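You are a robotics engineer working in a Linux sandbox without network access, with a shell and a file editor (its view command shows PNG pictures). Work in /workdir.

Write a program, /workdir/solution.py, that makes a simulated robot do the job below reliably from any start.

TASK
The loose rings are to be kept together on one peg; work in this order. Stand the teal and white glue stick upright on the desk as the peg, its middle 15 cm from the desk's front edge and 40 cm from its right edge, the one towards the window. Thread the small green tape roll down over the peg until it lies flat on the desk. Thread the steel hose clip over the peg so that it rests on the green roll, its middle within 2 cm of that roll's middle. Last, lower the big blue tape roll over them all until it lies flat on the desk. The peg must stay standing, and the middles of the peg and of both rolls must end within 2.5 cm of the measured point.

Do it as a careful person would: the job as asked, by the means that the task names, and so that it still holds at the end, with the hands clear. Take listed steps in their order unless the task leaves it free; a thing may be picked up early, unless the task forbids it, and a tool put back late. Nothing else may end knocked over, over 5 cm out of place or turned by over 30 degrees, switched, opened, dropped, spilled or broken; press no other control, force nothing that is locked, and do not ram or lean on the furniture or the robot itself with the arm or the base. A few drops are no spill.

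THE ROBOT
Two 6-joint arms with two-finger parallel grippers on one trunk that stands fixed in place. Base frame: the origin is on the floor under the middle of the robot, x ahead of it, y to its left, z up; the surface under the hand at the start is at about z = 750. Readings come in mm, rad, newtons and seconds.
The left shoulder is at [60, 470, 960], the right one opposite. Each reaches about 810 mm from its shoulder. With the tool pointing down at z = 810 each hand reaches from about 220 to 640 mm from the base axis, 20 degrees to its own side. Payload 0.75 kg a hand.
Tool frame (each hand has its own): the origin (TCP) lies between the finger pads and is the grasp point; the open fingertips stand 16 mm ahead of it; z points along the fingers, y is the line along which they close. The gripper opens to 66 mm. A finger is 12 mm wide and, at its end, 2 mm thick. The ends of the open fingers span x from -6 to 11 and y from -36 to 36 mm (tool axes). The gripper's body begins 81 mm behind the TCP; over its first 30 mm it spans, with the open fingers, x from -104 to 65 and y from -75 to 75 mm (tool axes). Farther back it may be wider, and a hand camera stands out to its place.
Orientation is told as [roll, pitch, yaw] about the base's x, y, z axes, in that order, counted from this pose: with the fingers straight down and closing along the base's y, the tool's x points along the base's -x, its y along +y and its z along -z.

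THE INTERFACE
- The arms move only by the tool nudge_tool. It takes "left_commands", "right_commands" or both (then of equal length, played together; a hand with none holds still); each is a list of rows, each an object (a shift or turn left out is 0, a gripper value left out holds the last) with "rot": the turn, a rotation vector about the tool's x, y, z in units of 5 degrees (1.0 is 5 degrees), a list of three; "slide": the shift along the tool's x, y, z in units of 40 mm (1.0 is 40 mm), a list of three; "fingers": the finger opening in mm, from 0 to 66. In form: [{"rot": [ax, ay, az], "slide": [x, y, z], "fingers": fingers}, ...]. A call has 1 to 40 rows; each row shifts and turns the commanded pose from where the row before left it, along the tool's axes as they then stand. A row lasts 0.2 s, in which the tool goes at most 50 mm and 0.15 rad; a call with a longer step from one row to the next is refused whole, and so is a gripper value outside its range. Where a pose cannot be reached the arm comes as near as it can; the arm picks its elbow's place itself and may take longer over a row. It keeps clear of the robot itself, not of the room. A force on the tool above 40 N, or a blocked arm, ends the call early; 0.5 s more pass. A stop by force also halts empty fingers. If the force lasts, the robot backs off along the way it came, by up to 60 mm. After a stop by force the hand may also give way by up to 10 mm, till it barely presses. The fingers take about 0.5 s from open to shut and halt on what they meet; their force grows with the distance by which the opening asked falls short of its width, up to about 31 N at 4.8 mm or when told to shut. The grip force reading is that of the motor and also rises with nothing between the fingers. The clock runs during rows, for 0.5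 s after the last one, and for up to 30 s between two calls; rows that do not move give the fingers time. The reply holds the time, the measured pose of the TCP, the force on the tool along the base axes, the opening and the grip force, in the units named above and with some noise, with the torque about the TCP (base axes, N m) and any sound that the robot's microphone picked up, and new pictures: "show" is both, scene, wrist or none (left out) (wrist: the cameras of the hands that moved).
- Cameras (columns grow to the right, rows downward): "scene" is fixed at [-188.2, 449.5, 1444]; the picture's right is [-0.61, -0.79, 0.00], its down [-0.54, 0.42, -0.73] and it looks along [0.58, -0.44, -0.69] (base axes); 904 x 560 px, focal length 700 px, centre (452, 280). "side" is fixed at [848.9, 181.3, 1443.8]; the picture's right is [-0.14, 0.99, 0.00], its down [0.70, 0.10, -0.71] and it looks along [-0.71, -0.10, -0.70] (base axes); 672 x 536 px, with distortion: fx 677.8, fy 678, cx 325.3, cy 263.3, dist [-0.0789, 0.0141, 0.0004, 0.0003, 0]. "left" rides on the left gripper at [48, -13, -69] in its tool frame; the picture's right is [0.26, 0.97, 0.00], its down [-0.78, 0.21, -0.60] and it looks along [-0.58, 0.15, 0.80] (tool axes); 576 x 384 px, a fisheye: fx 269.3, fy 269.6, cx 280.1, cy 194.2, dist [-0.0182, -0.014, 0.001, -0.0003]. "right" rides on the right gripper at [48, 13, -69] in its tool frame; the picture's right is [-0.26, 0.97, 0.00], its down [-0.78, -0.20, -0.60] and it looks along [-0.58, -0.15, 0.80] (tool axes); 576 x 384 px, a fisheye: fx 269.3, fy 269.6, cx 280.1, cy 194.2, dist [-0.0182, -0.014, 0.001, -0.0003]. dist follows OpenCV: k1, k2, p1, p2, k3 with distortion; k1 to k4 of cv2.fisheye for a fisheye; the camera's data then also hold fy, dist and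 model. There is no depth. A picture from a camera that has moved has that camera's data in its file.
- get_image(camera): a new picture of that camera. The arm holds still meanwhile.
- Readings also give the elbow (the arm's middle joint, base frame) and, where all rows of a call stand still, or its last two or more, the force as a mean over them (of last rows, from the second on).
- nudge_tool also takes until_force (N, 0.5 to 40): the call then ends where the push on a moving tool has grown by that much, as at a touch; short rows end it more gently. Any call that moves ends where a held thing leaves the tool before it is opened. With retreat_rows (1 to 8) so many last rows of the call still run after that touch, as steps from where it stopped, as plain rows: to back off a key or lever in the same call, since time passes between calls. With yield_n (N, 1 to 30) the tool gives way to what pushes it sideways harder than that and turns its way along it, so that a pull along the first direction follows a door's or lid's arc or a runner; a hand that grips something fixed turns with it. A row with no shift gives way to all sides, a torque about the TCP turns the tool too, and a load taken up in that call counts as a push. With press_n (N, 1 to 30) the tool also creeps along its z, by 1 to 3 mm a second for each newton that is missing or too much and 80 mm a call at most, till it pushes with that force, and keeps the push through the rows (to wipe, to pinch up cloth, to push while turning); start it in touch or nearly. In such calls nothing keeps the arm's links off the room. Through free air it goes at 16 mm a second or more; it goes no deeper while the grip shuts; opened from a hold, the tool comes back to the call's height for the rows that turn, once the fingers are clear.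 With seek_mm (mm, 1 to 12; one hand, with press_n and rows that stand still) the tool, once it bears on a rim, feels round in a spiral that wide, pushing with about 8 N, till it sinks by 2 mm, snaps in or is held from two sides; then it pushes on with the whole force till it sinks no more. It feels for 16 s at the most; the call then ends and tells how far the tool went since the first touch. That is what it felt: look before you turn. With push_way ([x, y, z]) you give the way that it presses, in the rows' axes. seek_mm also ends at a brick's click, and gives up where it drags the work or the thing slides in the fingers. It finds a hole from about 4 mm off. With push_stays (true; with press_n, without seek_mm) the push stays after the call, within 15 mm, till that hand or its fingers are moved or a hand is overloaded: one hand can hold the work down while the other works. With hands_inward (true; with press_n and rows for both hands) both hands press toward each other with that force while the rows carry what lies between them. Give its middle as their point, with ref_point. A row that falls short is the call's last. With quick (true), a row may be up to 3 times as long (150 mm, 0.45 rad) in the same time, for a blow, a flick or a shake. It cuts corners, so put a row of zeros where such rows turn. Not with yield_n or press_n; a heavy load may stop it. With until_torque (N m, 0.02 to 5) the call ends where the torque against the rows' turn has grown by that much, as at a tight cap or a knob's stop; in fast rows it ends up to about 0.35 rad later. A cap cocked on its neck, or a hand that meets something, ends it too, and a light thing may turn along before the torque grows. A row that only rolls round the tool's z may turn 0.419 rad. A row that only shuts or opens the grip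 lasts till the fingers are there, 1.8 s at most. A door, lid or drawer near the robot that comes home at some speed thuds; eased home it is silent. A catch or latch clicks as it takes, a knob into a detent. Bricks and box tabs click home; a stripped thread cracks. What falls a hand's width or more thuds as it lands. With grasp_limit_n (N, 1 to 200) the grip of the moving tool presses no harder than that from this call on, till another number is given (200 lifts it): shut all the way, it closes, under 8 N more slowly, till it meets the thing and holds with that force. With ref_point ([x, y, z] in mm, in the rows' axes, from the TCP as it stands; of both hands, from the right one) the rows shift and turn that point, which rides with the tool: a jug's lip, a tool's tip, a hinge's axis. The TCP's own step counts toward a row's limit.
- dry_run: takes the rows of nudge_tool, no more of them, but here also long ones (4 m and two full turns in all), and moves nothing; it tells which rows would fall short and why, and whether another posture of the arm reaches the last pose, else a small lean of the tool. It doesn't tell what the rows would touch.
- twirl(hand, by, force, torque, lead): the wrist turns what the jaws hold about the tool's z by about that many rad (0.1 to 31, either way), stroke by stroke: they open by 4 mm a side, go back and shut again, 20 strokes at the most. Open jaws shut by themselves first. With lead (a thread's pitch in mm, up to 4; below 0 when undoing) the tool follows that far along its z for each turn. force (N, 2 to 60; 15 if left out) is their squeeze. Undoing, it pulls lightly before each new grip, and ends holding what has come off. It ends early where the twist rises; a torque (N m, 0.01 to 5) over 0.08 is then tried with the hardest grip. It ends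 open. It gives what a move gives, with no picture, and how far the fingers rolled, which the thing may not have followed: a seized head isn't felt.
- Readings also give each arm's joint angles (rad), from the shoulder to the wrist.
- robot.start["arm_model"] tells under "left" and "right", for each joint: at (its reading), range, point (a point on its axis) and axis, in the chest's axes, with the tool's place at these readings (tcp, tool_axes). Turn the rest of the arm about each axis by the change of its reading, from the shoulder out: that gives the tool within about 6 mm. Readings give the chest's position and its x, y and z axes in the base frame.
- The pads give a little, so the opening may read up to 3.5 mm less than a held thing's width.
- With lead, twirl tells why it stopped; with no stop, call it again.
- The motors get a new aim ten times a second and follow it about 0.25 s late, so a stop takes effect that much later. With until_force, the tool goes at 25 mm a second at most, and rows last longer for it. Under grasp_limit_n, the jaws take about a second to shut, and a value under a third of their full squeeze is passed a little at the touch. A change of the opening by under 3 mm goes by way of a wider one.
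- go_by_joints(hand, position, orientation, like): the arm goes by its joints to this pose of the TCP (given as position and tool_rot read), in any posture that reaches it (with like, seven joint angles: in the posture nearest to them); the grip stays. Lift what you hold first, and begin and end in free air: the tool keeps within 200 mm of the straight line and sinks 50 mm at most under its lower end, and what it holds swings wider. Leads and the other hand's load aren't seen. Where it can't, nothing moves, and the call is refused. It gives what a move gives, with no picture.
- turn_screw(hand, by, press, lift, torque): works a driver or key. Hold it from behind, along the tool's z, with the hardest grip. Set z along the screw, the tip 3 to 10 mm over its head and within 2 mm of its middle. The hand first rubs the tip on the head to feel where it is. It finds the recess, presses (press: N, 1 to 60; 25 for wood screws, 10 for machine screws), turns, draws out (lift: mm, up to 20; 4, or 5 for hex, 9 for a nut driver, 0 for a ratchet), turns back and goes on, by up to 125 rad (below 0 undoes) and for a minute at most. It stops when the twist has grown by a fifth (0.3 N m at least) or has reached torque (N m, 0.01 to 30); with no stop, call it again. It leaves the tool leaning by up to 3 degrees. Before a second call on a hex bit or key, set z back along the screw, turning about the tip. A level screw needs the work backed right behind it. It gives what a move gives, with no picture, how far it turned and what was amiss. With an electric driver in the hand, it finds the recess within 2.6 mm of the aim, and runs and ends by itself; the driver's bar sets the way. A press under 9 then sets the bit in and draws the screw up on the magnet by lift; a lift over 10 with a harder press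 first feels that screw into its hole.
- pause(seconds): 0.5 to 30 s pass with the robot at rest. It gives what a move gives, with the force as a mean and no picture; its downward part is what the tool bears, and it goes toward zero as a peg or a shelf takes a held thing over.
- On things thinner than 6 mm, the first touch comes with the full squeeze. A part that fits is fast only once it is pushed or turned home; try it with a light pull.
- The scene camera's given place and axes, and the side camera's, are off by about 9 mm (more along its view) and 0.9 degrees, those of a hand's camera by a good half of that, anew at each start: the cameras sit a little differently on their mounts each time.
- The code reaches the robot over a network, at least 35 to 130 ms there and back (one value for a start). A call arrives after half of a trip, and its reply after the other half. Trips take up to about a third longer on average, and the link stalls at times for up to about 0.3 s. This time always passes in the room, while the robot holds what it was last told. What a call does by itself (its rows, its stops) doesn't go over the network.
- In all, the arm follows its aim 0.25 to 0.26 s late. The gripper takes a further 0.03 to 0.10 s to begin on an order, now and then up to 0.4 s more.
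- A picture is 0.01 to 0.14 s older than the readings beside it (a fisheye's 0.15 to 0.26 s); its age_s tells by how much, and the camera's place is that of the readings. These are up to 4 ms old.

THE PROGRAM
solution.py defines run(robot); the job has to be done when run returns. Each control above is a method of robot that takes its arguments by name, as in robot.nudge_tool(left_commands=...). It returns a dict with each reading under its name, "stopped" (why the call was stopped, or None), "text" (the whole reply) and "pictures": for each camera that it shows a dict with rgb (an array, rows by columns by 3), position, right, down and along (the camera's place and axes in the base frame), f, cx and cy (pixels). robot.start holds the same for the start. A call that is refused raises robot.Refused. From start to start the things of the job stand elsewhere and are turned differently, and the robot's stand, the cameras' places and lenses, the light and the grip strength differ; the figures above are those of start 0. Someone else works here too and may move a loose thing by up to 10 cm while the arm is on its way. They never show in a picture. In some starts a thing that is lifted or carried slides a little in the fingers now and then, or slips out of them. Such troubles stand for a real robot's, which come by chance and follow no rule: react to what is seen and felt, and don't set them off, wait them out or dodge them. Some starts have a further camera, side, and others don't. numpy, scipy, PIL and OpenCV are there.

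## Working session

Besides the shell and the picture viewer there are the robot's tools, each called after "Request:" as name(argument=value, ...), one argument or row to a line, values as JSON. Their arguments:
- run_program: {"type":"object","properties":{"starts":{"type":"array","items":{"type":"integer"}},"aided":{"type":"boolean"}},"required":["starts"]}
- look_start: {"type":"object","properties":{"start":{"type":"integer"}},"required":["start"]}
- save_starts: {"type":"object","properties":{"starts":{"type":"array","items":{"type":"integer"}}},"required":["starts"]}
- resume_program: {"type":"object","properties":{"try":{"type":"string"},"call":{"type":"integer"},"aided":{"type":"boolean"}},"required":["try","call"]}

Start 0 reads:
time_s: 0.0
left_position: [369.3, 197.0, 1008.6]
left_tool_rot: [0.008, 0.007, -0.001]
left_wrist_force: [0.1, 0.0, 0.6]
left_torque: [0.04, 0.0, 0.02]
left_grip_width: 66.2
left_gripper_force: 0.1
left_joint angles: [0.724, 0.195, 0.0, 1.491, -0.002, 1.468, 0.723]
left_elbow: [148.6, 392.3, 1242.2]
right_position: [279.3, -77.7, 1036.8]
right_tool_rot: [-0.01, 0.007, 0.0]
right_wrist_force: [0.2, -1.1, -0.5]
right_torque: [0.04, -0.05, -0.01]
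right_grip_width: 66.0
right_gripper_force: 0.1
right_joint angles: [1.061, 0.325, 0.0, 1.208, 0.002, 1.621, 1.059]
right_elbow: [133.0, -337.8, 1226.3]
chest position: [0.0, 0.1, 960.1]
chest axes: [[1.0, -0.0002, 0.0], [0.0002, 1.0, 0.0], [0.0, 0.0, 1.0]]
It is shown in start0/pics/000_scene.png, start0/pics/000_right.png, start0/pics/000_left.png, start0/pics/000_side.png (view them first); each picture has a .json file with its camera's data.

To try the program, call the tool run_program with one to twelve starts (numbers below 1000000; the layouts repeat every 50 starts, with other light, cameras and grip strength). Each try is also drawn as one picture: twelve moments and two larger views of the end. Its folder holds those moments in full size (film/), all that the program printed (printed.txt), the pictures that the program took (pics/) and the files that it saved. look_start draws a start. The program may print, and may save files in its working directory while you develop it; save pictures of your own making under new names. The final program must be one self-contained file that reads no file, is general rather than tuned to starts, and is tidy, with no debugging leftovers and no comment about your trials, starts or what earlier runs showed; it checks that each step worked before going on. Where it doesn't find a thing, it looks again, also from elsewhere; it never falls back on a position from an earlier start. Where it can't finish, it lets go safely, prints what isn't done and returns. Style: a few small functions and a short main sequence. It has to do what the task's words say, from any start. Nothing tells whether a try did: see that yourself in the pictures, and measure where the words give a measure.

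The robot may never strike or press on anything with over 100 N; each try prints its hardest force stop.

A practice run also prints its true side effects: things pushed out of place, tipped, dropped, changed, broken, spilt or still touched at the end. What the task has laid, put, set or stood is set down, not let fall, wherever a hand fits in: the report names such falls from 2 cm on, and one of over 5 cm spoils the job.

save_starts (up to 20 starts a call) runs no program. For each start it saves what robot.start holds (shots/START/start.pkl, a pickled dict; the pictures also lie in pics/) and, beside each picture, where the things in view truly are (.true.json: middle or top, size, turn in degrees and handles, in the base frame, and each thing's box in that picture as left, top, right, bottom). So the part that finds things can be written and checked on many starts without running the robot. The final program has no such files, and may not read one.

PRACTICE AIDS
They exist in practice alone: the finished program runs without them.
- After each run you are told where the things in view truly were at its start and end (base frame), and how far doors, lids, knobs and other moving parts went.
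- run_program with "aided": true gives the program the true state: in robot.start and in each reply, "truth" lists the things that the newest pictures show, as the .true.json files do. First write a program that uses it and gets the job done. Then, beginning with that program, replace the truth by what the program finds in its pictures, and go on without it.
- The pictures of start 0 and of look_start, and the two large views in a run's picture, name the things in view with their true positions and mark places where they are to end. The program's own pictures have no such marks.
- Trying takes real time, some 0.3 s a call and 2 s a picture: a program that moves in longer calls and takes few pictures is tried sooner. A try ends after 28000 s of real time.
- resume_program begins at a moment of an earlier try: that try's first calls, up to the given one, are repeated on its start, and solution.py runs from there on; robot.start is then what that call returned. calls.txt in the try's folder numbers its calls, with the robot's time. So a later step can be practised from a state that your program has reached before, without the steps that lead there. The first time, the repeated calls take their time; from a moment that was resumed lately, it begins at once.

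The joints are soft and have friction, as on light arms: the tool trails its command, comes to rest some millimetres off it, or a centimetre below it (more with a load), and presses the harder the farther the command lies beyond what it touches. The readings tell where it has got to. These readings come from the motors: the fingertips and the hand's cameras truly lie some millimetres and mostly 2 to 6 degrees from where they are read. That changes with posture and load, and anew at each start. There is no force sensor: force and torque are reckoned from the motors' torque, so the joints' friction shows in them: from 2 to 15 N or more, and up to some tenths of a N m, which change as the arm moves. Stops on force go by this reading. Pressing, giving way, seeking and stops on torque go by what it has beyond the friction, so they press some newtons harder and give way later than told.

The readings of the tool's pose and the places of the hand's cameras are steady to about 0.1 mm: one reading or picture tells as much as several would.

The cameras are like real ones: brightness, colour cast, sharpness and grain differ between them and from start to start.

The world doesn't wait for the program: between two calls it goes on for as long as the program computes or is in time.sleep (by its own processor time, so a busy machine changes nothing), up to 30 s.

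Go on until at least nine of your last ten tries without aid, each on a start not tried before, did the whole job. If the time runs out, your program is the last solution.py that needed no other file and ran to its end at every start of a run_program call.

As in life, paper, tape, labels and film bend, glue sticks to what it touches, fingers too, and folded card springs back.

```bash
cd /workdir; ls -laR . | head -50; for f in start0/pics/*.json; do echo $f; cat $f; echo; done; nproc; free -g; python3 -c "import cv2, scipy, numpy; print(cv2.__version__, scipy.__version__, numpy.__version__)"; pip list 2>/dev/null
```

```text
.:
total 16
drwxr-xr-x  4 agent agent 4096 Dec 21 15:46 .
drwxr-xr-x 22 root  root  4096 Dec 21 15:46 ..
drwxr-xr-x  2 agent agent 4096 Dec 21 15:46 pics
drwxr-xr-x  3 agent agent 4096 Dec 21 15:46 start0

./pics:
total 8
drwxr-xr-x 2 agent agent 4096 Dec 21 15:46 .
drwxr-xr-x 4 agent agent 4096 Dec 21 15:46 ..

./start0:
total 12
drwxr-xr-x 3 agent agent 4096 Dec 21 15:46 .
drwxr-xr-x 4 agent agent 4096 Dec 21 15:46 ..
drwxr-xr-x 2 agent agent 4096 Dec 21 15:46 pics

./start0/pics:
total 1656
drwxr-xr-x 2 agent agent   4096 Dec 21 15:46 .
drwxr-xr-x 3 agent agent   4096 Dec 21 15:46 ..
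-rw-r--r-- 1 agent agent    268 Jan  1  1970 000_left.json
-rw-r--r-- 1 agent agent 302992 Jan  1  1970 000_left.png
-rw-r--r-- 1 agent agent    272 Jan  1  1970 000_right.json
-rw-r--r-- 1 agent agent 271134 Jan  1  1970 000_right.png
-rw-r--r-- 1 agent agent    197 Jan  1  1970 000_scene.json
-rw-r--r-- 1 agent agent 644955 Jan  1  1970 000_scene.png
-rw-r--r-- 1 agent agent    274 Jan  1  1970 000_side.json
-rw-r--r-- 1 agent agent 445112 Jan  1  1970 000_side.png
start0/pics/000_left.json
{"position": [319.6, 184.0, 1078.0], "right": [-0.2548, 0.9669, 0.01], "down": [0.7808, 0.1997, 0.592], "along": [0.5704, 0.1587, -0.8059], "f": 269.3, "cx": 280.1, "cy": 194.2, "fy": 269.6, "dist": [-0.0182, -0.014, 0.001, -0.0003], "model": "fisheye", "age_s": 0.19}
start0/pics/000_right.json
{"position": [232.3, -64.6, 1107.0], "right": [0.2551, 0.9669, -0.013], "down": [0.7805, -0.1979, 0.593], "along": [0.5707, -0.1614, -0.8051], "f": 269.3, "cx": 280.1, "cy": 194.2, "fy": 269.6, "dist": [-0.0182, -0.014, 0.001, -0.0003], "model": "fisheye", "age_s": 0.205}
start0/pics/000_scene.json
{"position": [-188.2, 449.5, 1444.0], "right": [-0.6102, -0.7923, 0.0], "down": [-0.5445, 0.4194, -0.7264], "along": [0.5755, -0.4432, -0.6873], "f": 699.7, "cx": 452.0, "cy": 280.0, "age_s": 0.07}
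start0/pics/000_side.json
{"position": [848.9, 181.3, 1443.8], "right": [-0.1378, 0.9905, 0.0], "down": [0.6952, 0.0967, -0.7123], "along": [-0.7055, -0.0981, -0.7019], "f": 677.8, "cx": 325.3, "cy": 263.3, "fy": 678.0, "dist": [-0.0789, 0.0141, 0.0004, 0.0003, 0], "model": "radial", "age_s": 0.083}
2
               total        used        free      shared  buff/cache   available
Mem:               3           0           3           0           0           3
Swap:              0           0           0
4.12.0 1.16.1 2.3.5
```

View /workdir/start0/pics/000_scene.png

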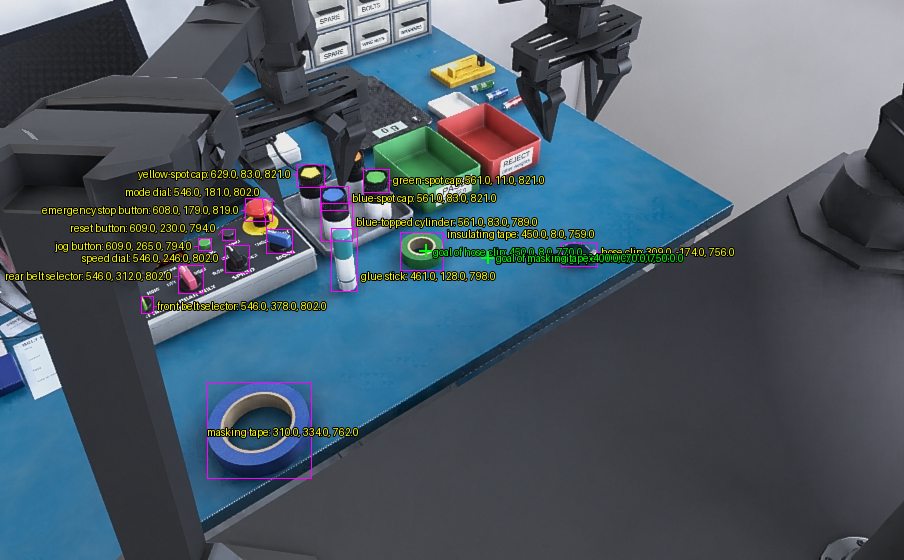

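View /workdir/start0/pics/000_right.png

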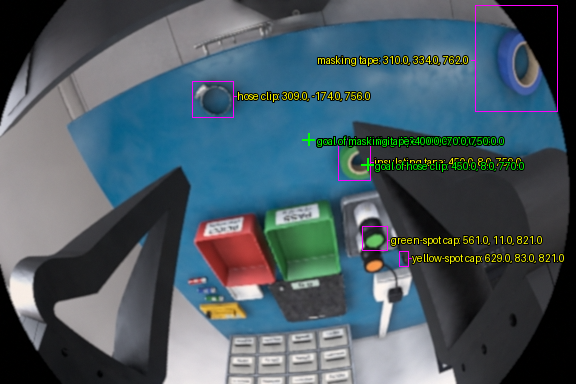

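View /workdir/start0/pics/000_left.png

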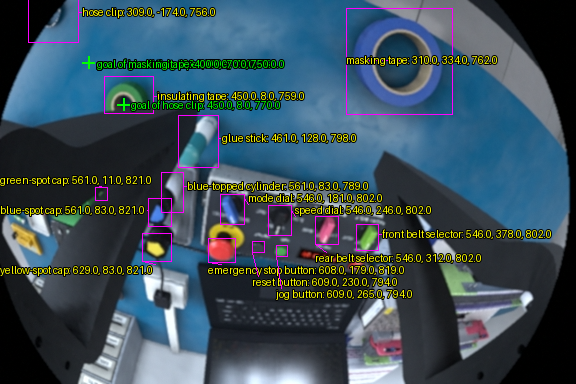

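View /workdir/start0/pics/000_side.png

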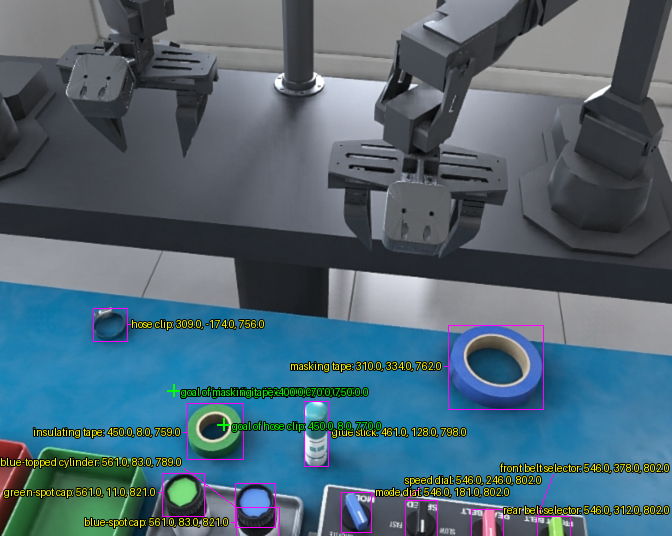

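Request:
save_starts(
  starts=[0,1,2,3,4,5,6,7,8,9,10,11,12,13,14,15,16,17,18,19],
)

```text
shots/0: start.pkl, pics/000_scene.true.json, pics/000_right.true.json, pics/000_left.true.json, pics/000_side.true.json
shots/1: start.pkl, pics/000_scene.true.json, pics/000_right.true.json, pics/000_left.true.json, pics/000_side.true.json
shots/2: start.pkl, pics/000_scene.true.json, pics/000_right.true.json, pics/000_left.true.json, pics/000_side.true.json
shots/3: start.pkl, pics/000_scene.true.json, pics/000_right.true.json, pics/000_left.true.json, pics/000_side.true.json
shots/4: start.pkl, pics/000_scene.true.json, pics/000_right.true.json, pics/000_left.true.json, pics/000_side.true.json
shots/5: start.pkl, pics/000_scene.true.json, pics/000_right.true.json, pics/000_left.true.json, pics/000_side.true.json
shots/6: start.pkl, pics/000_scene.true.json, pics/000_right.true.json, pics/000_left.true.json, pics/000_side.true.json
shots/7: start.pkl, pics/000_scene.true.json, pics/000_right.true.json, pics/000_left.true.json, pics/000_side.true.json
shots/8: start.pkl, pics/000_scene.true.json, pics/000_right.true.json, pics/000_left.true.json, pics/000_side.true.json
shots/9: start.pkl, pics/000_scene.true.json, pics/000_right.true.json, pics/000_left.true.json, pics/000_side.true.json
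shots/10: start.pkl, pics/000_scene.true.json, pics/000_right.true.json, pics/000_left.true.json, pics/000_side.true.json
shots/11: start.pkl, pics/000_scene.true.json, pics/000_right.true.json, pics/000_left.true.json, pics/000_side.true.json
shots/12: start.pkl, pics/000_scene.true.json, pics/000_right.true.json, pics/000_left.true.json, pics/000_side.true.json
shots/13: start.pkl, pics/000_scene.true.json, pics/000_right.true.json, pics/000_left.true.json, pics/000_side.true.json
shots/14: start.pkl, pics/000_scene.true.json, pics/000_right.true.json, pics/000_left.true.json, pics/000_side.true.json
shots/15: start.pkl, pics/000_scene.true.json, pics/000_right.true.json, pics/000_left.true.json, pics/000_side.true.json
shots/16: start.pkl, pics/000_scene.true.json, pics/000_right.true.json, pics/000_left.true.json, pics/000_side.true.json
shots/17: start.pkl, pics/000_scene.true.json, pics/000_right.true.json, pics/000_left.true.json, pics/000_side.true.json
shots/18: start.pkl, pics/000_scene.true.json, pics/000_right.true.json, pics/000_left.true.json, pics/000_side.true.json
shots/19: start.pkl, pics/000_scene.true.json, pics/000_right.true.json, pics/000_left.true.json, pics/000_side.true.json
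```

```bash
cd /workdir; ls shots/0 shots/0/pics; cat shots/0/pics/000_scene.true.json; echo; python3 -c "
import pickle
s=pickle.load(open('shots/0/start.pkl','rb'))
for k,v in s.items():
    if k=='pictures':
        for c,p in v.items(): print(c,{a:(b.shape if hasattr(b,'shape') else b) for a,b in p.items()})
    else: print(k,':',v)
"
```

```text
shots/0:
pics
start.pkl

shots/0/pics:
000_left.json
000_left.png
000_left.true.json
000_right.json
000_right.png
000_right.true.json
000_scene.json
000_scene.png
000_scene.true.json
000_side.json
000_side.png
000_side.true.json
{"time_s": 0.0, "things": [{"name": "glue stick", "centre": [461.0, 128.0, 798.0], "size": [25.0, 24.0, 97.0], "yaw": 107.0, "tilt": 0, "foot_top_z": [750.0, 847.0], "box": [331, 228, 357, 291]}, {"name": "teal desk front strip", "top": [385.0, 400.0, 750.0], "size": [1320.0, 240.0], "yaw": -90.0}, {"name": "insulating tape", "centre": [450.0, 8.0, 759.0], "size": [62.0, 62.0, 19.0], "yaw": -76.0, "tilt": 0, "foot_top_z": [750.0, 769.0], "box": [400, 232, 443, 270]}, {"name": "hose clip", "centre": [309.0, -174.0, 756.0], "size": [42.0, 49.0, 12.0], "yaw": -58.0, "tilt": 0, "foot_top_z": [750.0, 762.0], "box": [561, 243, 597, 266]}, {"name": "masking tape", "centre": [310.0, 334.0, 762.0], "size": [112.0, 112.0, 25.0], "yaw": 21.0, "tilt": 0, "foot_top_z": [750.0, 775.0], "box": [207, 382, 311, 478]}, {"name": "mode dial", "centre": [546.0, 181.0, 802.0], "handles": [[546.0, 181.0, 807.0]], "moves": "turns", "axis": [0.0, 0.0, -1.0], "pivot": [546.0, 181.0, 792.0], "now": 0.0, "shut_open": [0.0, 60.0], "box": [266, 229, 292, 253]}, {"name": "speed dial", "centre": [546.0, 246.0, 802.0], "handles": [[546.0, 246.0, 807.0]], "moves": "turns", "axis": [0.0, 0.0, -1.0], "pivot": [546.0, 246.0, 792.0], "now":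 90.0, "shut_open": [0.0, 180.0], "box": [225, 245, 249, 272]}, {"name": "blue-spot cap", "centre": [561.0, 83.0, 821.0], "size": [37.0, 37.0, 12.0], "yaw": -90.0, "tilt": 0, "foot_top_z": [815.0, 827.0], "box": [320, 186, 348, 210]}, {"name": "rear belt selector", "centre": [546.0, 312.0, 802.0], "handles": [[546.0, 312.0, 807.0]], "moves": "turns", "axis": [0.0, 0.0, -1.0], "pivot": [546.0, 312.0, 792.0], "now": 0.0, "shut_open": [-45.0, 45.0], "box": [178, 265, 203, 293]}, {"name": "emergency stop button", "centre": [608.0, 179.0, 819.0], "handles": [[608.0, 179.0, 821.0]], "moves": "slides", "axis": [0.0, 0.0, -1.0], "now": 0.0, "shut_open": [0.0, 6.0], "box": [245, 198, 272, 221]}, {"name": "blue-topped cylinder", "centre": [561.0, 83.0, 789.0], "size": [40.0, 40.0, 70.0], "yaw": -90.0, "tilt": 0, "foot_top_z": [754.0, 824.0], "box": [321, 203, 352, 241]}, {"name": "reset button", "centre": [609.0, 230.0, 794.0], "handles": [[609.0, 230.0, 799.0]], "moves": "slides", "axis": [0.0, 0.0, -1.0], "now": -0.0, "shut_open": [0.0, 3.0], "box": [222, 229, 235, 240]}, {"name": "front belt selector", "centre": [546.0, 378.0, 802.0], "handles": [[546.0, 378.0, 807.0]], "moves": "turns", "axis": [0.0, 0.0, -1.0], "pivot": [546.0, 378.0, 792.0], "now": 0.0, "shut_open": [-45.0, 45.0], "box": [141, 296, 153, 313]}, {"name": "jog button", "centre": [609.0, 265.0, 794.0], "handles": [[609.0, 265.0, 799.0]], "moves": "slides", "axis": [0.0, 0.0, -1.0], "now": -0.0, "shut_open": [0.0, 3.0], "box": [198, 238, 211, 250]}, {"name": "green-spot cap", "centre": [561.0, 11.0, 821.0], "size": [37.0, 37.0, 12.0], "yaw": -40.0, "tilt": 0, "foot_top_z": [815.0, 827.0], "box": [363, 169, 389, 192]}, {"name": "yellow-spot cap", "centre": [629.0, 83.0, 821.0], "size": [37.0, 37.0, 12.0], "yaw": 10.0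, "tilt": 0, "foot_top_z": [815.0, 827.0], "box": [297, 164, 324, 187]}]}
stopped : None
text : time_s: 0.0
left_position: [369.3, 197.0, 1008.6]
left_tool_rot: [0.008, 0.007, -0.001]
left_wrist_force: [0.1, 0.0, 0.6]
left_torque: [0.04, 0.0, 0.02]
left_grip_width: 66.2
left_gripper_force: 0.1
left_joint angles: [0.724, 0.195, 0.0, 1.491, -0.002, 1.468, 0.723]
left_elbow: [148.6, 392.3, 1242.2]
right_position: [279.3, -77.7, 1036.8]
right_tool_rot: [-0.01, 0.007, 0.0]
right_wrist_force: [0.2, -1.1, -0.5]
right_torque: [0.04, -0.05, -0.01]
right_grip_width: 66.0
right_gripper_force: 0.1
right_joint angles: [1.061, 0.325, 0.0, 1.208, 0.002, 1.621, 1.059]
right_elbow: [133.0, -337.8, 1226.3]
chest position: [0.0, 0.1, 960.1]
chest axes: [[1.0, -0.0002, 0.0], [0.0002, 1.0, 0.0], [0.0, 0.0, 1.0]]
time_s : 0.0
left_position : [369.3, 197.0, 1008.6]
left_tool_rot : [0.008, 0.007, -0.001]
left_wrist_force : [0.1, 0.0, 0.6]
left_torque : [0.04, 0.0, 0.02]
left_grip_width : 66.2
left_gripper_force : 0.1
left_joint angles : [0.724, 0.195, 0.0, 1.491, -0.002, 1.468, 0.723]
left_elbow : [148.6, 392.3, 1242.2]
right_position : [279.3, -77.7, 1036.8]
right_tool_rot : [-0.01, 0.007, 0.0]
right_wrist_force : [0.2, -1.1, -0.5]
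right_torque : [0.04, -0.05, -0.01]
right_grip_width : 66.0
right_gripper_force : 0.1
right_joint angles : [1.061, 0.325, 0.0, 1.208, 0.002, 1.621, 1.059]
right_elbow : [133.0, -337.8, 1226.3]
chest position : [0.0, 0.1, 960.1]
chest axes : [[1.0, -0.0002, 0.0], [0.0002, 1.0, 0.0], [0.0, 0.0, 1.0]]
scene {'position': (3,), 'right': (3,), 'down': (3,), 'along': (3,), 'f': 699.7, 'cx': 452.0, 'cy': 280.0, 'age_s': 0.07, 'rgb': (560, 904, 3)}
right {'position': (3,), 'right': (3,), 'down': (3,), 'along': (3,), 'f': 269.3, 'cx': 280.1, 'cy': 194.2, 'fy': 269.6, 'dist': (4,), 'model': 'fisheye', 'age_s': 0.205, 'rgb': (384, 576, 3)}
left {'position': (3,), 'right': (3,), 'down': (3,), 'along': (3,), 'f': 269.3, 'cx': 280.1, 'cy': 194.2, 'fy': 269.6, 'dist': (4,), 'model': 'fisheye', 'age_s': 0.19, 'rgb': (384, 576, 3)}
side {'position': (3,), 'right': (3,), 'down': (3,), 'along': (3,), 'f': 677.8, 'cx': 325.3, 'cy': 263.3, 'fy': 678.0, 'dist': (5,), 'model': 'radial', 'age_s': 0.083, 'rgb': (536, 672, 3)}
arm_model : {'left': {'at': [0.72396, 0.1953, 0.0, 1.48999, -0.00087, 1.468, 0.72187], 'range': [[-3.05433, 3.05433], [-1.81514, 1.22173], [0.0, 0.0], [0.03491, 3.10669], [-3.05433, 3.05433], [-1.8326, 2.19911], [-3.05433, 3.05433]], 'point': [[60.0, 470.0, -48.1], [60.0, 470.0, 0.0], [60.0, 470.0, 0.0], [147.4, 392.7, 282.7], [296.3, 261.1, 259.9], [370.7, 195.3, 248.5], [369.9, 196.2, 143.7]], 'axis': [[0.0, 0.0, -1.0], [0.6623, 0.7492, 0.0], [0.0, 0.0, 0.0], [0.6623, 0.7492, 0.0], [-0.7443, 0.658, 0.1143], [0.6624, 0.7492, 0.0009], [0.0081, -0.0084, 0.9999]], 'slides': [False, False, False, False, False, False, False], 'tcp': [369.2, 197.0, 48.7], 'tool_axes': [[-1.0, 0.0014, 0.0074], [0.0014, 1.0, 0.0084], [-0.0073, 0.0084, -0.9999]]}, 'right': {'at': [1.06099, 0.32533,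 0.0, 1.20794, 0.00105, 1.62193, 1.05941], 'range': [[-3.05433, 3.05433], [-1.81514, 1.22173], [0.0, 0.0], [0.03491, 3.10669], [-3.05433, 3.05433], [-1.8326, 2.19911], [-3.05433, 3.05433]], 'point': [[60.0, -470.0, -48.0], [60.0, -470.0, 0.0], [60.0, -470.0, 0.0], [134.3, -337.0, 265.2], [231.9, -162.6, 272.7], [280.6, -75.4, 276.5], [279.8, -76.6, 171.7]], 'axis': [[0.0, 0.0, 1.0], [-0.8728, 0.488, 0.0], [0.0, 0.0, 0.0], [-0.8728, 0.488, 0.0], [0.4877, 0.8722, 0.0375], [-0.8729, 0.488, 0.0011], [-0.0076, -0.0113, -0.9999]], 'slides': [False, False, False, False, False, False, False], 'tcp': [279.2, -77.6, 76.7], 'tool_axes': [[-1.0, -0.0008, 0.0068], [-0.0008, 0.9999, -0.0113], [-0.0068, -0.0113, -0.9999]]}}
```

Request:
save_starts(
  starts=[20,21,22,23,24,25,26,27,28,29,30,31,32,33,34,35,36,37,38,39],
)

```text
shots/20: start.pkl, pics/000_scene.true.json, pics/000_right.true.json, pics/000_left.true.json, pics/000_side.true.json
shots/21: start.pkl, pics/000_scene.true.json, pics/000_right.true.json, pics/000_left.true.json, pics/000_side.true.json
shots/22: start.pkl, pics/000_scene.true.json, pics/000_right.true.json, pics/000_left.true.json, pics/000_side.true.json
shots/23: start.pkl, pics/000_scene.true.json, pics/000_right.true.json, pics/000_left.true.json, pics/000_side.true.json
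shots/24: start.pkl, pics/000_scene.true.json, pics/000_right.true.json, pics/000_left.true.json, pics/000_side.true.json
shots/25: start.pkl, pics/000_scene.true.json, pics/000_right.true.json, pics/000_left.true.json, pics/000_side.true.json
shots/26: start.pkl, pics/000_scene.true.json, pics/000_right.true.json, pics/000_left.true.json, pics/000_side.true.json
shots/27: start.pkl, pics/000_scene.true.json, pics/000_right.true.json, pics/000_left.true.json, pics/000_side.true.json
shots/28: start.pkl, pics/000_scene.true.json, pics/000_right.true.json, pics/000_left.true.json, pics/000_side.true.json
shots/29: start.pkl, pics/000_scene.true.json, pics/000_right.true.json, pics/000_left.true.json, pics/000_side.true.json
shots/30: start.pkl, pics/000_scene.true.json, pics/000_right.true.json, pics/000_left.true.json, pics/000_side.true.json
shots/31: start.pkl, pics/000_scene.true.json, pics/000_right.true.json, pics/000_left.true.json, pics/000_side.true.json
shots/32: start.pkl, pics/000_scene.true.json, pics/000_right.true.json, pics/000_left.true.json, pics/000_side.true.json
shots/33: start.pkl, pics/000_scene.true.json, pics/000_right.true.json, pics/000_left.true.json, pics/000_side.true.json
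shots/34: start.pkl, pics/000_scene.true.json, pics/000_right.true.json, pics/000_left.true.json, pics/000_side.true.json
shots/35: start.pkl, pics/000_scene.true.json, pics/000_right.true.json, pics/000_left.true.json, pics/000_side.true.json
shots/36: start.pkl, pics/000_scene.true.json, pics/000_right.true.json, pics/000_left.true.json, pics/000_side.true.json
shots/37: start.pkl, pics/000_scene.true.json, pics/000_right.true.json, pics/000_left.true.json, pics/000_side.true.json
shots/38: start.pkl, pics/000_scene.true.json, pics/000_right.true.json, pics/000_left.true.json, pics/000_side.true.json
shots/39: start.pkl, pics/000_scene.true.json, pics/000_right.true.json, pics/000_left.true.json, pics/000_side.true.json
```

```bash
cd /workdir; cat > summ.py <<'E'
import pickle,json,glob,os
for i in sorted(int(d) for d in os.listdir('shots')):
    s=pickle.load(open(f'shots/{i}/start.pkl','rb'))
    T={}
    for f in glob.glob(f'shots/{i}/pics/*.true.json'):
        for t in json.load(open(f))['things']: T[t['name']]=t
    def g(n):
        t=T.get(n)
        if not t: return None
        return (t.get('centre') or t.get('top'), t['size'], t['yaw'], t.get('tilt'))
    print(i, list(s['pictures']), s['left_position'], s['right_position'], s['chest position'])
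    for n in ['glue stick','insulating tape','hose clip','masking tape','teal desk front strip']: print('    ',n,g(n))
E
python3 summ.py
```

```text
0 ['scene', 'right', 'left', 'side'] [369.3, 197.0, 1008.6] [279.3, -77.7, 1036.8] [0.0, 0.1, 960.1]
     glue stick ([461.0, 128.0, 798.0], [25.0, 24.0, 97.0], 107.0, 0)
     insulating tape ([450.0, 8.0, 759.0], [62.0, 62.0, 19.0], -76.0, 0)
     hose clip ([309.0, -174.0, 756.0], [42.0, 49.0, 12.0], -58.0, 0)
     masking tape ([310.0, 334.0, 762.0], [112.0, 112.0, 25.0], 21.0, 0)
     teal desk front strip ([385.0, 400.0, 750.0], [1320.0, 240.0], -90.0, None)
1 ['scene', 'right', 'left', 'side'] [409.3, 83.2, 959.9] [388.4, -274.8, 950.3] [0.1, -0.0, 960.2]
     glue stick ([432.0, -36.0, 798.0], [25.0, 24.0, 97.0], -31.0, 0)
     insulating tape ([282.0, -83.0, 759.0], [62.0, 62.0, 19.0], 51.0, 0)
     hose clip ([471.0, -300.0, 756.0], [42.0, 49.0, 12.0], -61.0, 0)
     masking tape ([436.0, 98.0, 762.0], [112.0, 112.0, 25.0], 78.0, 0)
     teal desk front strip ([385.0, 350.0, 750.0], [1320.0, 240.0], -90.0, None)
2 ['scene', 'right', 'left', 'side'] [328.4, 131.8, 989.8] [320.2, -151.7, 1027.9] [0.3, -0.0, 960.0]
     glue stick ([469.0, 112.0, 798.0], [25.0, 24.0, 97.0], 2.0, 0)
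     insulating tape ([421.0, 11.0, 759.0], [62.0, 62.0, 19.0], 141.0, 0)
     hose clip ([379.0, -156.0, 756.0], [42.0, 49.0, 12.0], 36.0, 0)
     masking tape ([435.0, 247.0, 762.0], [112.0, 112.0, 25.0], 65.0, 0)
     teal desk front strip ([385.0, 400.0, 750.0], [1320.0, 240.0], -90.0, None)
3 ['scene', 'right', 'left', 'side'] [367.6, 199.6, 995.4] [330.5, -127.2, 992.5] [0.1, 0.1, 959.9]
     glue stick ([461.0, 10.0, 798.0], [25.0, 24.0, 97.0], 114.0, 0)
     insulating tape ([452.0, 128.0, 759.0], [62.0, 62.0, 19.0], -140.0, 0)
     hose clip ([452.0, -196.0, 756.0], [42.0, 49.0, 12.0], 102.0, 0)
     masking tape ([380.0, 349.0, 762.0], [112.0, 112.0, 25.0], -172.0, 0)
     teal desk front strip ([385.0, 400.0, 750.0], [1320.0, 240.0], -90.0, None)
4 ['scene', 'right', 'left', 'side'] [373.3, 188.8, 986.5] [347.8, -63.6, 989.3] [-0.1, 0.1, 959.8]
     glue stick ([487.0, 36.0, 798.0], [25.0, 24.0, 97.0], 168.0, 0)
     insulating tape ([303.0, 112.0, 759.0], [62.0, 62.0, 19.0], 91.0, 0)
     hose clip ([462.0, -99.0, 756.0], [42.0, 49.0, 12.0], -37.0, 0)
     masking tape ([311.0, 354.0, 762.0], [112.0, 112.0, 25.0], -119.0, 0)
     teal desk front strip ([385.0, 450.0, 750.0], [1320.0, 240.0], -90.0, None)
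5 ['scene', 'right', 'left', 'side'] [398.5, 277.7, 1034.6] [280.6, -74.6, 1040.1] [-0.0, -0.0, 959.9]
     glue stick ([441.0, 176.0, 798.0], [25.0, 24.0, 97.0], -23.0, 0)
     insulating tape ([348.0, 126.0, 759.0], [62.0, 62.0, 19.0], 79.0, 0)
     hose clip ([339.0, -183.0, 756.0], [42.0, 49.0, 12.0], -135.0, 0)
     masking tape ([294.0, 309.0, 762.0], [112.0, 112.0, 25.0], 7.0, 0)
     teal desk front strip ([385.0, 450.0, 750.0], [1320.0, 240.0], -90.0, None)
6 ['scene', 'right', 'left', 'side'] [374.4, 186.2, 970.2] [387.3, -156.9, 974.2] [0.1, -0.1, 959.9]
     glue stick ([527.0, -34.0, 798.0], [25.0, 24.0, 97.0], 52.0, 0)
     insulating tape ([462.0, 54.0, 759.0], [62.0, 62.0, 19.0], 146.0, 0)
     hose clip ([401.0, -209.0, 756.0], [42.0, 49.0, 12.0], 172.0, 0)
     masking tape ([390.0, 325.0, 762.0], [112.0, 112.0, 25.0], -23.0, 0)
     teal desk front strip ([435.0, 400.0, 750.0], [1320.0, 240.0], -90.0, None)
7 ['scene', 'right', 'left', 'side'] [391.4, 216.2, 997.5] [334.8, -113.7, 1027.1] [-0.0, 0.0, 959.9]
     glue stick ([537.0, -4.0, 798.0], [25.0, 24.0, 97.0], -101.0, 0)
     insulating tape ([349.0, 171.0, 759.0], [62.0, 62.0, 19.0], 149.0, 0)
     hose clip ([466.0, -220.0, 756.0], [42.0, 49.0, 12.0], -24.0, 0)
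     masking tape ([427.0, 312.0, 762.0], [112.0, 112.0, 25.0], 80.0, 0)
     teal desk front strip ([435.0, 400.0, 750.0], [1320.0, 240.0], -90.0, None)
8 ['scene', 'right', 'left', 'side'] [342.4, 91.1, 1031.0] [374.8, -184.6, 1000.3] [-0.1, -0.1, 960.0]
     glue stick ([457.0, -32.0, 798.0], [25.0, 24.0, 97.0], -65.0, 0)
     insulating tape ([314.0, 128.0, 759.0], [62.0, 62.0, 19.0], 57.0, 0)
     hose clip ([422.0, -314.0, 756.0], [42.0, 49.0, 12.0], -71.0, 0)
     masking tape ([419.0, 263.0, 762.0], [112.0, 112.0, 25.0], -60.0, 0)
     teal desk front strip ([385.0, 350.0, 750.0], [1320.0, 240.0], -90.0, None)
9 ['scene', 'right', 'left', 'side'] [278.4, 80.8, 1050.7] [319.0, -152.7, 1056.1] [-0.0, 0.0, 960.0]
     glue stick ([469.0, -89.0, 798.0], [25.0, 24.0, 97.0], 35.0, 0)
     insulating tape ([350.0, -45.0, 759.0], [62.0, 62.0, 19.0], -157.0, 0)
     hose clip ([312.0, -241.0, 756.0], [42.0, 49.0, 12.0], -63.0, 0)
     masking tape ([370.0, 276.0, 762.0], [112.0, 112.0, 25.0], -89.0, 0)
     teal desk front strip ([385.0, 350.0, 750.0], [1320.0, 240.0], -90.0, None)
10 ['scene', 'right', 'left', 'side'] [277.7, 84.4, 1056.4] [322.1, -147.3, 1046.5] [-0.2, 0.1, 959.9]
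     glue stick ([452.0, 29.0, 798.0], [25.0, 24.0, 97.0], -167.0, 0)
     insulating tape ([377.0, 22.0, 759.0], [62.0, 62.0, 19.0], 156.0, 0)
     hose clip ([466.0, -173.0, 756.0], [42.0, 49.0, 12.0], -3.0, 0)
     masking tape ([379.0, 197.0, 762.0], [112.0, 112.0, 25.0], 10.0, 0)
     teal desk front strip ([385.0, 400.0, 750.0], [1320.0, 240.0], -90.0, None)
11 ['scene', 'right', 'left', 'side'] [316.8, 159.3, 1040.8] [418.4, -219.5, 964.7] [-0.0, -0.1, 960.0]
     glue stick ([451.0, -20.0, 798.0], [25.0, 24.0, 97.0], 46.0, 0)
     insulating tape ([357.0, 54.0, 759.0], [62.0, 62.0, 19.0], 121.0, 0)
     hose clip ([356.0, -202.0, 756.0], [42.0, 49.0, 12.0], 53.0, 0)
     masking tape ([313.0, 293.0, 762.0], [112.0, 112.0, 25.0], -24.0, 0)
     teal desk front strip ([385.0, 400.0, 750.0], [1320.0, 240.0], -90.0, None)
12 ['scene', 'right', 'left', 'side'] [429.7, 254.1, 1001.3] [322.5, -146.9, 1024.5] [-0.1, 0.0, 960.0]
     glue stick ([465.0, 26.0, 798.0], [25.0, 24.0, 97.0], 105.0, 0)
     insulating tape ([334.0, 81.0, 759.0], [62.0, 62.0, 19.0], 59.0, 0)
     hose clip ([331.0, -163.0, 756.0], [42.0, 49.0, 12.0], 67.0, 0)
     masking tape ([369.0, 359.0, 762.0], [112.0, 112.0, 25.0], -40.0, 0)
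     teal desk front strip ([385.0, 400.0, 750.0], [1320.0, 240.0], -90.0, None)
13 ['scene', 'right', 'left', 'side'] [389.2, 152.9, 964.9] [385.9, -159.9, 986.8] [0.1, 0.1, 960.0]
     glue stick ([486.0, 139.0, 798.0], [25.0, 24.0, 97.0], -11.0, 0)
     insulating tape ([442.0, 42.0, 759.0], [62.0, 62.0, 19.0], 3.0, 0)
     hose clip ([340.0, -151.0, 756.0], [42.0, 49.0, 12.0], -95.0, 0)
     masking tape ([309.0, 163.0, 762.0], [112.0, 112.0, 25.0], -110.0, 0)
     teal desk front strip ([385.0, 400.0, 750.0], [1320.0, 240.0], -90.0, None)
14 ['scene', 'right', 'left', 'side'] [340.6, 97.8, 1025.2] [413.7, -250.9, 984.2] [0.0, 0.2, 960.0]
     glue stick ([474.0, 3.0, 798.0], [25.0, 24.0, 97.0], -65.0, 0)
     insulating tape ([352.0, -44.0, 759.0], [62.0, 62.0, 19.0], -176.0, 0)
     hose clip ([461.0, -246.0, 756.0], [42.0, 49.0, 12.0], -14.0, 0)
     masking tape ([417.0, 258.0, 762.0], [112.0, 112.0, 25.0], -137.0, 0)
     teal desk front strip ([385.0, 350.0, 750.0], [1320.0, 240.0], -90.0, None)
15 ['scene', 'right', 'left', 'side'] [376.6, 181.9, 956.8] [376.3, -181.8, 1008.5] [-0.1, -0.1, 960.1]
     glue stick ([485.0, -33.0, 798.0], [25.0, 24.0, 97.0], 62.0, 0)
     insulating tape ([353.0, 89.0, 759.0], [62.0, 62.0, 19.0], 98.0, 0)
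     hose clip ([347.0, -232.0, 756.0], [42.0, 49.0, 12.0], -83.0, 0)
     masking tape ([444.0, 321.0, 762.0], [112.0, 112.0, 25.0], 172.0, 0)
     teal desk front strip ([385.0, 400.0, 750.0], [1320.0, 240.0], -90.0, None)
16 ['scene', 'right', 'left', 'side'] [356.8, 680.5, 1040.8] [443.9, -302.8, 1004.0] [-0.1, 0.1, 960.0]
     glue stick ([520.0, 119.0, 798.0], [25.0, 24.0, 97.0], 104.0, 0)
     insulating tape ([394.0, -39.0, 759.0], [62.0, 62.0, 19.0], 101.0, 0)
     hose clip ([427.0, -285.0, 756.0], [42.0, 49.0, 12.0], -53.0, 0)
     masking tape ([384.0, 105.0, 762.0], [112.0, 112.0, 25.0], -60.0, 0)
     teal desk front strip ([435.0, 350.0, 750.0], [1320.0, 240.0], -90.0, None)
17 ['scene', 'right', 'left', 'side'] [326.8, 137.4, 1047.3] [389.4, -151.0, 955.6] [0.1, -0.1, 960.1]
     glue stick ([442.0, 29.0, 798.0], [25.0, 24.0, 97.0], -55.0, 0)
     insulating tape ([278.0, 19.0, 759.0], [62.0, 62.0, 19.0], -163.0, 0)
     hose clip ([348.0, -237.0, 756.0], [42.0, 49.0, 12.0], -89.0, 0)
     masking tape ([364.0, 191.0, 762.0], [112.0, 112.0, 25.0], 165.0, 0)
     teal desk front strip ([385.0, 400.0, 750.0], [1320.0, 240.0], -90.0, None)
18 ['scene', 'right', 'left', 'side'] [316.7, 159.2, 1047.6] [397.6, -213.9, 980.5] [-0.0, -0.1, 959.9]
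     glue stick ([489.0, 20.0, 798.0], [25.0, 24.0, 97.0], -151.0, 0)
     insulating tape ([331.0, 96.0, 759.0], [62.0, 62.0, 19.0], 9.0, 0)
     hose clip ([374.0, -261.0, 756.0], [42.0, 49.0, 12.0], -133.0, 0)
     masking tape ([347.0, 219.0, 762.0], [112.0, 112.0, 25.0], -66.0, 0)
     teal desk front strip ([385.0, 400.0, 750.0], [1320.0, 240.0], -90.0, None)
19 ['scene', 'right', 'left', 'side'] [318.3, 155.8, 1033.8] [380.6, -172.4, 961.0] [-0.0, 0.1, 960.2]
     glue stick ([479.0, 112.0, 798.0], [25.0, 24.0, 97.0], -106.0, 0)
     insulating tape ([378.0, -28.0, 759.0], [62.0, 62.0, 19.0], 91.0, 0)
     hose clip ([445.0, -185.0, 756.0], [42.0, 49.0, 12.0], -70.0, 0)
     masking tape ([461.0, 267.0, 762.0], [112.0, 112.0, 25.0], 6.0, 0)
     teal desk front strip ([435.0, 450.0, 750.0], [1320.0, 240.0], -90.0, None)
20 ['scene', 'right', 'left', 'side'] [324.6, 141.8, 1049.3] [338.7, -102.3, 1007.6] [0.1, -0.2, 960.2]
     glue stick ([452.0, 59.0, 798.0], [25.0, 24.0, 97.0], -84.0, 0)
     insulating tape ([288.0, 88.0, 759.0], [62.0, 62.0, 19.0], 148.0, 0)
     hose clip ([343.0, -207.0, 756.0], [42.0, 49.0, 12.0], 125.0, 0)
     masking tape ([389.0, 367.0, 762.0], [112.0, 112.0, 25.0], -177.0, 0)
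     teal desk front strip ([385.0, 400.0, 750.0], [1320.0, 240.0], -90.0, None)
21 ['scene', 'right', 'left', 'side'] [346.8, 71.0, 999.1] [440.9, -315.5, 1017.0] [0.0, -0.0, 960.0]
     glue stick ([465.0, -42.0, 798.0], [25.0, 24.0, 97.0], -152.0, 0)
     insulating tape ([334.0, -51.0, 759.0], [62.0, 62.0, 19.0], 0.0, 0)
     hose clip ([326.0, -139.0, 756.0], [42.0, 49.0, 12.0], 119.0, 0)
     masking tape ([323.0, 126.0, 762.0], [112.0, 112.0, 25.0], -71.0, 0)
     teal desk front strip ([385.0, 350.0, 750.0], [1320.0, 240.0], -90.0, None)
22 ['scene', 'right', 'left', 'side'] [323.7, 144.0, 1019.3] [393.9, -138.9, 972.9] [-0.2, -0.0, 959.9]
     glue stick ([456.0, 29.0, 798.0], [25.0, 24.0, 97.0], -27.0, 0)
     insulating tape ([360.0, 86.0, 759.0], [62.0, 62.0, 19.0], -164.0, 0)
     hose clip ([338.0, -217.0, 756.0], [42.0, 49.0, 12.0], -4.0, 0)
     masking tape ([346.0, 317.0, 762.0], [112.0, 112.0, 25.0], -52.0, 0)
     teal desk front strip ([385.0, 400.0, 750.0], [1320.0, 240.0], -90.0, None)
23 ['scene', 'right', 'left', 'side'] [335.4, 114.3, 1007.2] [350.3, -228.8, 982.7] [-0.1, 0.1, 960.0]
     glue stick ([473.0, 81.0, 798.0], [25.0, 24.0, 97.0], -96.0, 0)
     insulating tape ([356.0, -40.0, 759.0], [62.0, 62.0, 19.0], 98.0, 0)
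     hose clip ([495.0, -242.0, 756.0], [42.0, 49.0, 12.0], -154.0, 0)
     masking tape ([360.0, 189.0, 762.0], [112.0, 112.0, 25.0], -124.0, 0)
     teal desk front strip ([435.0, 350.0, 750.0], [1320.0, 240.0], -90.0, None)
24 ['scene', 'right', 'left', 'side'] [352.4, 225.8, 1053.2] [392.1, -144.3, 977.3] [0.0, 0.1, 960.1]
     glue stick ([532.0, 154.0, 798.0], [25.0, 24.0, 97.0], -134.0, 0)
     insulating tape ([361.0, 97.0, 759.0], [62.0, 62.0, 19.0], -143.0, 0)
     hose clip ([409.0, -172.0, 756.0], [42.0, 49.0, 12.0], -105.0, 0)
     masking tape ([366.0, 333.0, 762.0], [112.0, 112.0, 25.0], -54.0, 0)
     teal desk front strip ([435.0, 400.0, 750.0], [1320.0, 240.0], -90.0, None)
25 ['scene', 'right', 'left', 'side'] [367.5, 296.4, 1049.2] [351.7, -39.5, 978.8] [-0.1, -0.2, 960.0]
     glue stick ([488.0, 171.0, 798.0], [25.0, 24.0, 97.0], -21.0, 0)
     insulating tape ([342.0, 91.0, 759.0], [62.0, 62.0, 19.0], 174.0, 0)
     hose clip ([364.0, -63.0, 756.0], [42.0, 49.0, 12.0], -147.0, 0)
     masking tape ([427.0, 333.0, 762.0], [112.0, 112.0, 25.0], -145.0, 0)
     teal desk front strip ([435.0, 450.0, 750.0], [1320.0, 240.0], -90.0, None)
26 ['scene', 'right', 'left', 'side'] [434.3, 258.0, 966.1] [337.5, -105.8, 1023.3] [-0.0, -0.0, 960.1]
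     glue stick ([424.0, 56.0, 798.0], [25.0, 24.0, 97.0], -58.0, 0)
     insulating tape ([421.0, 156.0, 759.0], [62.0, 62.0, 19.0], -106.0, 0)
     hose clip ([313.0, -216.0, 756.0], [42.0, 49.0, 12.0], -139.0, 0)
     masking tape ([443.0, 270.0, 762.0], [112.0, 112.0, 25.0], 179.0, 0)
     teal desk front strip ([385.0, 400.0, 750.0], [1320.0, 240.0], -90.0, None)
27 ['scene', 'right', 'left', 'side'] [313.2, 165.6, 1044.3] [401.5, -114.7, 952.4] [-0.1, -0.1, 959.8]
     glue stick ([489.0, 241.0, 798.0], [25.0, 24.0, 97.0], 116.0, 0)
     insulating tape ([332.0, 13.0, 759.0], [62.0, 62.0, 19.0], -167.0, 0)
     hose clip ([468.0, -203.0, 756.0], [42.0, 49.0, 12.0], -160.0, 0)
     masking tape ([355.0, 202.0, 762.0], [112.0, 112.0, 25.0], -51.0, 0)
     teal desk front strip ([385.0, 450.0, 750.0], [1320.0, 240.0], -90.0, None)
28 ['scene', 'right', 'left', 'side'] [345.7, 235.8, 1041.1] [337.0, -109.4, 1037.5] [0.1, -0.1, 959.9]
     glue stick ([433.0, 78.0, 798.0], [25.0, 24.0, 97.0], -72.0, 0)
     insulating tape ([294.0, 156.0, 759.0], [62.0, 62.0, 19.0], 60.0, 0)
     hose clip ([302.0, -130.0, 756.0], [42.0, 49.0, 12.0], 118.0, 0)
     masking tape ([306.0, 312.0, 762.0], [112.0, 112.0, 25.0], 23.0, 0)
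     teal desk front strip ([385.0, 450.0, 750.0], [1320.0, 240.0], -90.0, None)
29 ['scene', 'right', 'left', 'side'] [311.1, 168.8, 1047.4] [341.0, -94.1, 979.4] [0.0, 0.1, 959.8]
     glue stick ([438.0, 159.0, 798.0], [25.0, 24.0, 97.0], -58.0, 0)
     insulating tape ([412.0, 64.0, 759.0], [62.0, 62.0, 19.0], 69.0, 0)
     hose clip ([397.0, -168.0, 756.0], [42.0, 49.0, 12.0], -175.0, 0)
     masking tape ([299.0, 378.0, 762.0], [112.0, 112.0, 25.0], 11.0, 0)
     teal desk front strip ([385.0, 450.0, 750.0], [1320.0, 240.0], -90.0, None)
30 ['scene', 'right', 'left', 'side'] [416.5, 334.0, 962.7] [335.5, -113.8, 1040.2] [0.2, 0.0, 960.0]
     glue stick ([500.0, 159.0, 798.0], [25.0, 24.0, 97.0], 90.0, 0)
     insulating tape ([359.0, 134.0, 759.0], [62.0, 62.0, 19.0], -175.0, 0)
     hose clip ([366.0, -115.0, 756.0], [42.0, 49.0, 12.0], 149.0, 0)
     masking tape ([360.0, 293.0, 762.0], [112.0, 112.0, 25.0], -118.0, 0)
     teal desk front strip ([435.0, 450.0, 750.0], [1320.0, 240.0], -90.0, None)
31 ['scene', 'right', 'left', 'side'] [347.4, 70.0, 1002.4] [358.3, -216.1, 1050.0] [-0.1, 0.0, 960.1]
     glue stick ([469.0, -15.0, 798.0], [25.0, 24.0, 97.0], -131.0, 0)
     insulating tape ([458.0, 54.0, 759.0], [62.0, 62.0, 19.0], -95.0, 0)
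     hose clip ([398.0, -286.0, 756.0], [42.0, 49.0, 12.0], -34.0, 0)
     masking tape ([316.0, 161.0, 762.0], [112.0, 112.0, 25.0], -145.0, 0)
     teal desk front strip ([385.0, 350.0, 750.0], [1320.0, 240.0], -90.0, None)
32 ['scene', 'right', 'left', 'side'] [333.4, 120.5, 1035.5] [327.1, -136.0, 1044.1] [0.1, -0.0, 959.7]
     glue stick ([536.0, 25.0, 798.0], [25.0, 24.0, 97.0], -47.0, 0)
     insulating tape ([356.0, -45.0, 759.0], [62.0, 62.0, 19.0], -137.0, 0)
     hose clip ([521.0, -166.0, 756.0], [42.0, 49.0, 12.0], -163.0, 0)
     masking tape ([499.0, 238.0, 762.0], [112.0, 112.0, 25.0], 20.0, 0)
     teal desk front strip ([435.0, 400.0, 750.0], [1320.0, 240.0], -90.0, None)
33 ['scene', 'right', 'left', 'side'] [329.9, 129.5, 1000.6] [324.5, -141.2, 1010.1] [0.0, -0.2, 960.1]
     glue stick ([487.0, 83.0, 798.0], [25.0, 24.0, 97.0], -132.0, 0)
     insulating tape ([378.0, -40.0, 759.0], [62.0, 62.0, 19.0], -88.0, 0)
     hose clip ([452.0, -208.0, 756.0], [42.0, 49.0, 12.0], -73.0, 0)
     masking tape ([386.0, 229.0, 762.0], [112.0, 112.0, 25.0], -147.0, 0)
     teal desk front strip ([385.0, 350.0, 750.0], [1320.0, 240.0], -90.0, None)
34 ['scene', 'right', 'left', 'side'] [324.2, 141.9, 1049.8] [327.5, -134.3, 998.4] [0.0, -0.0, 960.0]
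     glue stick ([483.0, -7.0, 798.0], [25.0, 24.0, 97.0], 126.0, 0)
     insulating tape ([312.0, -58.0, 759.0], [62.0, 62.0, 19.0], -142.0, 0)
     hose clip ([322.0, -161.0, 756.0], [42.0, 49.0, 12.0], -71.0, 0)
     masking tape ([328.0, 207.0, 762.0], [112.0, 112.0, 25.0], -75.0, 0)
     teal desk front strip ([385.0, 400.0, 750.0], [1320.0, 240.0], -90.0, None)
35 ['scene', 'right', 'left', 'side'] [321.8, 146.9, 1051.2] [391.9, -145.8, 978.5] [0.0, -0.1, 959.9]
     glue stick ([477.0, -40.0, 798.0], [25.0, 24.0, 97.0], 74.0, 0)
     insulating tape ([317.0, 137.0, 759.0], [62.0, 62.0, 19.0], 55.0, 0)
     hose clip ([421.0, -218.0, 756.0], [42.0, 49.0, 12.0], -168.0, 0)
     masking tape ([360.0, 353.0, 762.0], [112.0, 112.0, 25.0], 22.0, 0)
     teal desk front strip ([385.0, 400.0, 750.0], [1320.0, 240.0], -90.0, None)
36 ['scene', 'right', 'left', 'side'] [342.7, 89.0, 1008.8] [366.0, -202.5, 1022.8] [0.1, -0.1, 959.8]
     glue stick ([408.0, 41.0, 798.0], [25.0, 24.0, 97.0], 179.0, 0)
     insulating tape ([425.0, -52.0, 759.0], [62.0, 62.0, 19.0], 37.0, 0)
     hose clip ([407.0, -255.0, 756.0], [42.0, 49.0, 12.0], 86.0, 0)
     masking tape ([401.0, 266.0, 762.0], [112.0, 112.0, 25.0], -112.0, 0)
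     teal desk front strip ([385.0, 350.0, 750.0], [1320.0, 240.0], -90.0, None)
37 ['scene', 'right', 'left', 'side'] [402.2, 272.4, 1011.3] [339.7, -99.8, 1030.9] [0.0, 0.1, 960.0]
     glue stick ([488.0, 127.0, 798.0], [25.0, 24.0, 97.0], -31.0, 0)
     insulating tape ([331.0, -15.0, 759.0], [62.0, 62.0, 19.0], 1.0, 0)
     hose clip ([459.0, -160.0, 756.0], [42.0, 49.0, 12.0], -95.0, 0)
     masking tape ([388.0, 365.0, 762.0], [112.0, 112.0, 25.0], 82.0, 0)
     teal desk front strip ([385.0, 450.0, 750.0], [1320.0, 240.0], -90.0, None)
38 ['scene', 'right', 'left', 'side'] [369.9, 194.8, 998.4] [326.5, -136.6, 1033.4] [-0.0, -0.4, 960.0]
     glue stick ([488.0, 89.0, 798.0], [25.0, 24.0, 97.0], 15.0, 0)
     insulating tape ([347.0, 47.0, 759.0], [62.0, 62.0, 19.0], -19.0, 0)
     hose clip ([462.0, -223.0, 756.0], [42.0, 49.0, 12.0], -95.0, 0)
     masking tape ([443.0, 240.0, 762.0], [112.0, 112.0, 25.0], -10.0, 0)
     teal desk front strip ([385.0, 400.0, 750.0], [1320.0, 240.0], -90.0, None)
39 ['scene', 'right', 'left', 'side'] [443.8, 283.2, 980.7] [344.1, -81.8, 1001.4] [0.0, 0.1, 960.1]
     glue stick ([472.0, 159.0, 798.0], [25.0, 24.0, 97.0], 130.0, 0)
     insulating tape ([333.0, 72.0, 759.0], [62.0, 62.0, 19.0], 25.0, 0)
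     hose clip ([293.0, -102.0, 756.0], [42.0, 49.0, 12.0], 66.0, 0)
     masking tape ([454.0, 351.0, 762.0], [112.0, 112.0, 25.0], 158.0, 0)
     teal desk front strip ([385.0, 450.0, 750.0], [1320.0, 240.0], -90.0, None)
```

```bash
cd /workdir; mkdir -p tmp; cat > mont.py <<'E'
import sys,cv2,numpy as np
def mont(files,out,cols=3,scale=0.66):
    ims=[]
    for f in files:
        im=cv2.imread(f); im=cv2.resize(im,None,fx=scale,fy=scale,interpolation=cv2.INTER_AREA if scale<1 else cv2.INTER_CUBIC)
        cv2.putText(im,'/'.join(f.split('/')[-3:]).replace('pics/',''),(3,14),0,0.45,(0,255,255),1); ims.append(im)
    h=max(i.shape[0] for i in ims); w=max(i.shape[1] for i in ims)
    rows=(len(ims)+cols-1)//cols
    M=np.zeros((rows*h,cols*w,3),np.uint8)
    for k,i in enumerate(ims): M[k//cols*h:k//cols*h+i.shape[0],k%cols*w:k%cols*w+i.shape[1]]=i
    cv2.imwrite(out,M)
if __name__=='__main__':
    mont(sys.argv[4:],sys.argv[1],int(sys.argv[2]),float(sys.argv[3]))
E
python3 mont.py tmp/a.png 3 0.66 shots/{0,1,4,6,8,9,16,19,21}/pics/000_scene.png; python3 mont.py tmp/b.png 3 0.8 shots/{0,1,4,6,8,9}/pics/000_side.png;  python3 mont.py tmp/c.png 3 1 shots/{0,1,4}/pics/000_left.png shots/{0,1,4}/pics/000_right.png
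```

```text
(no output)
```

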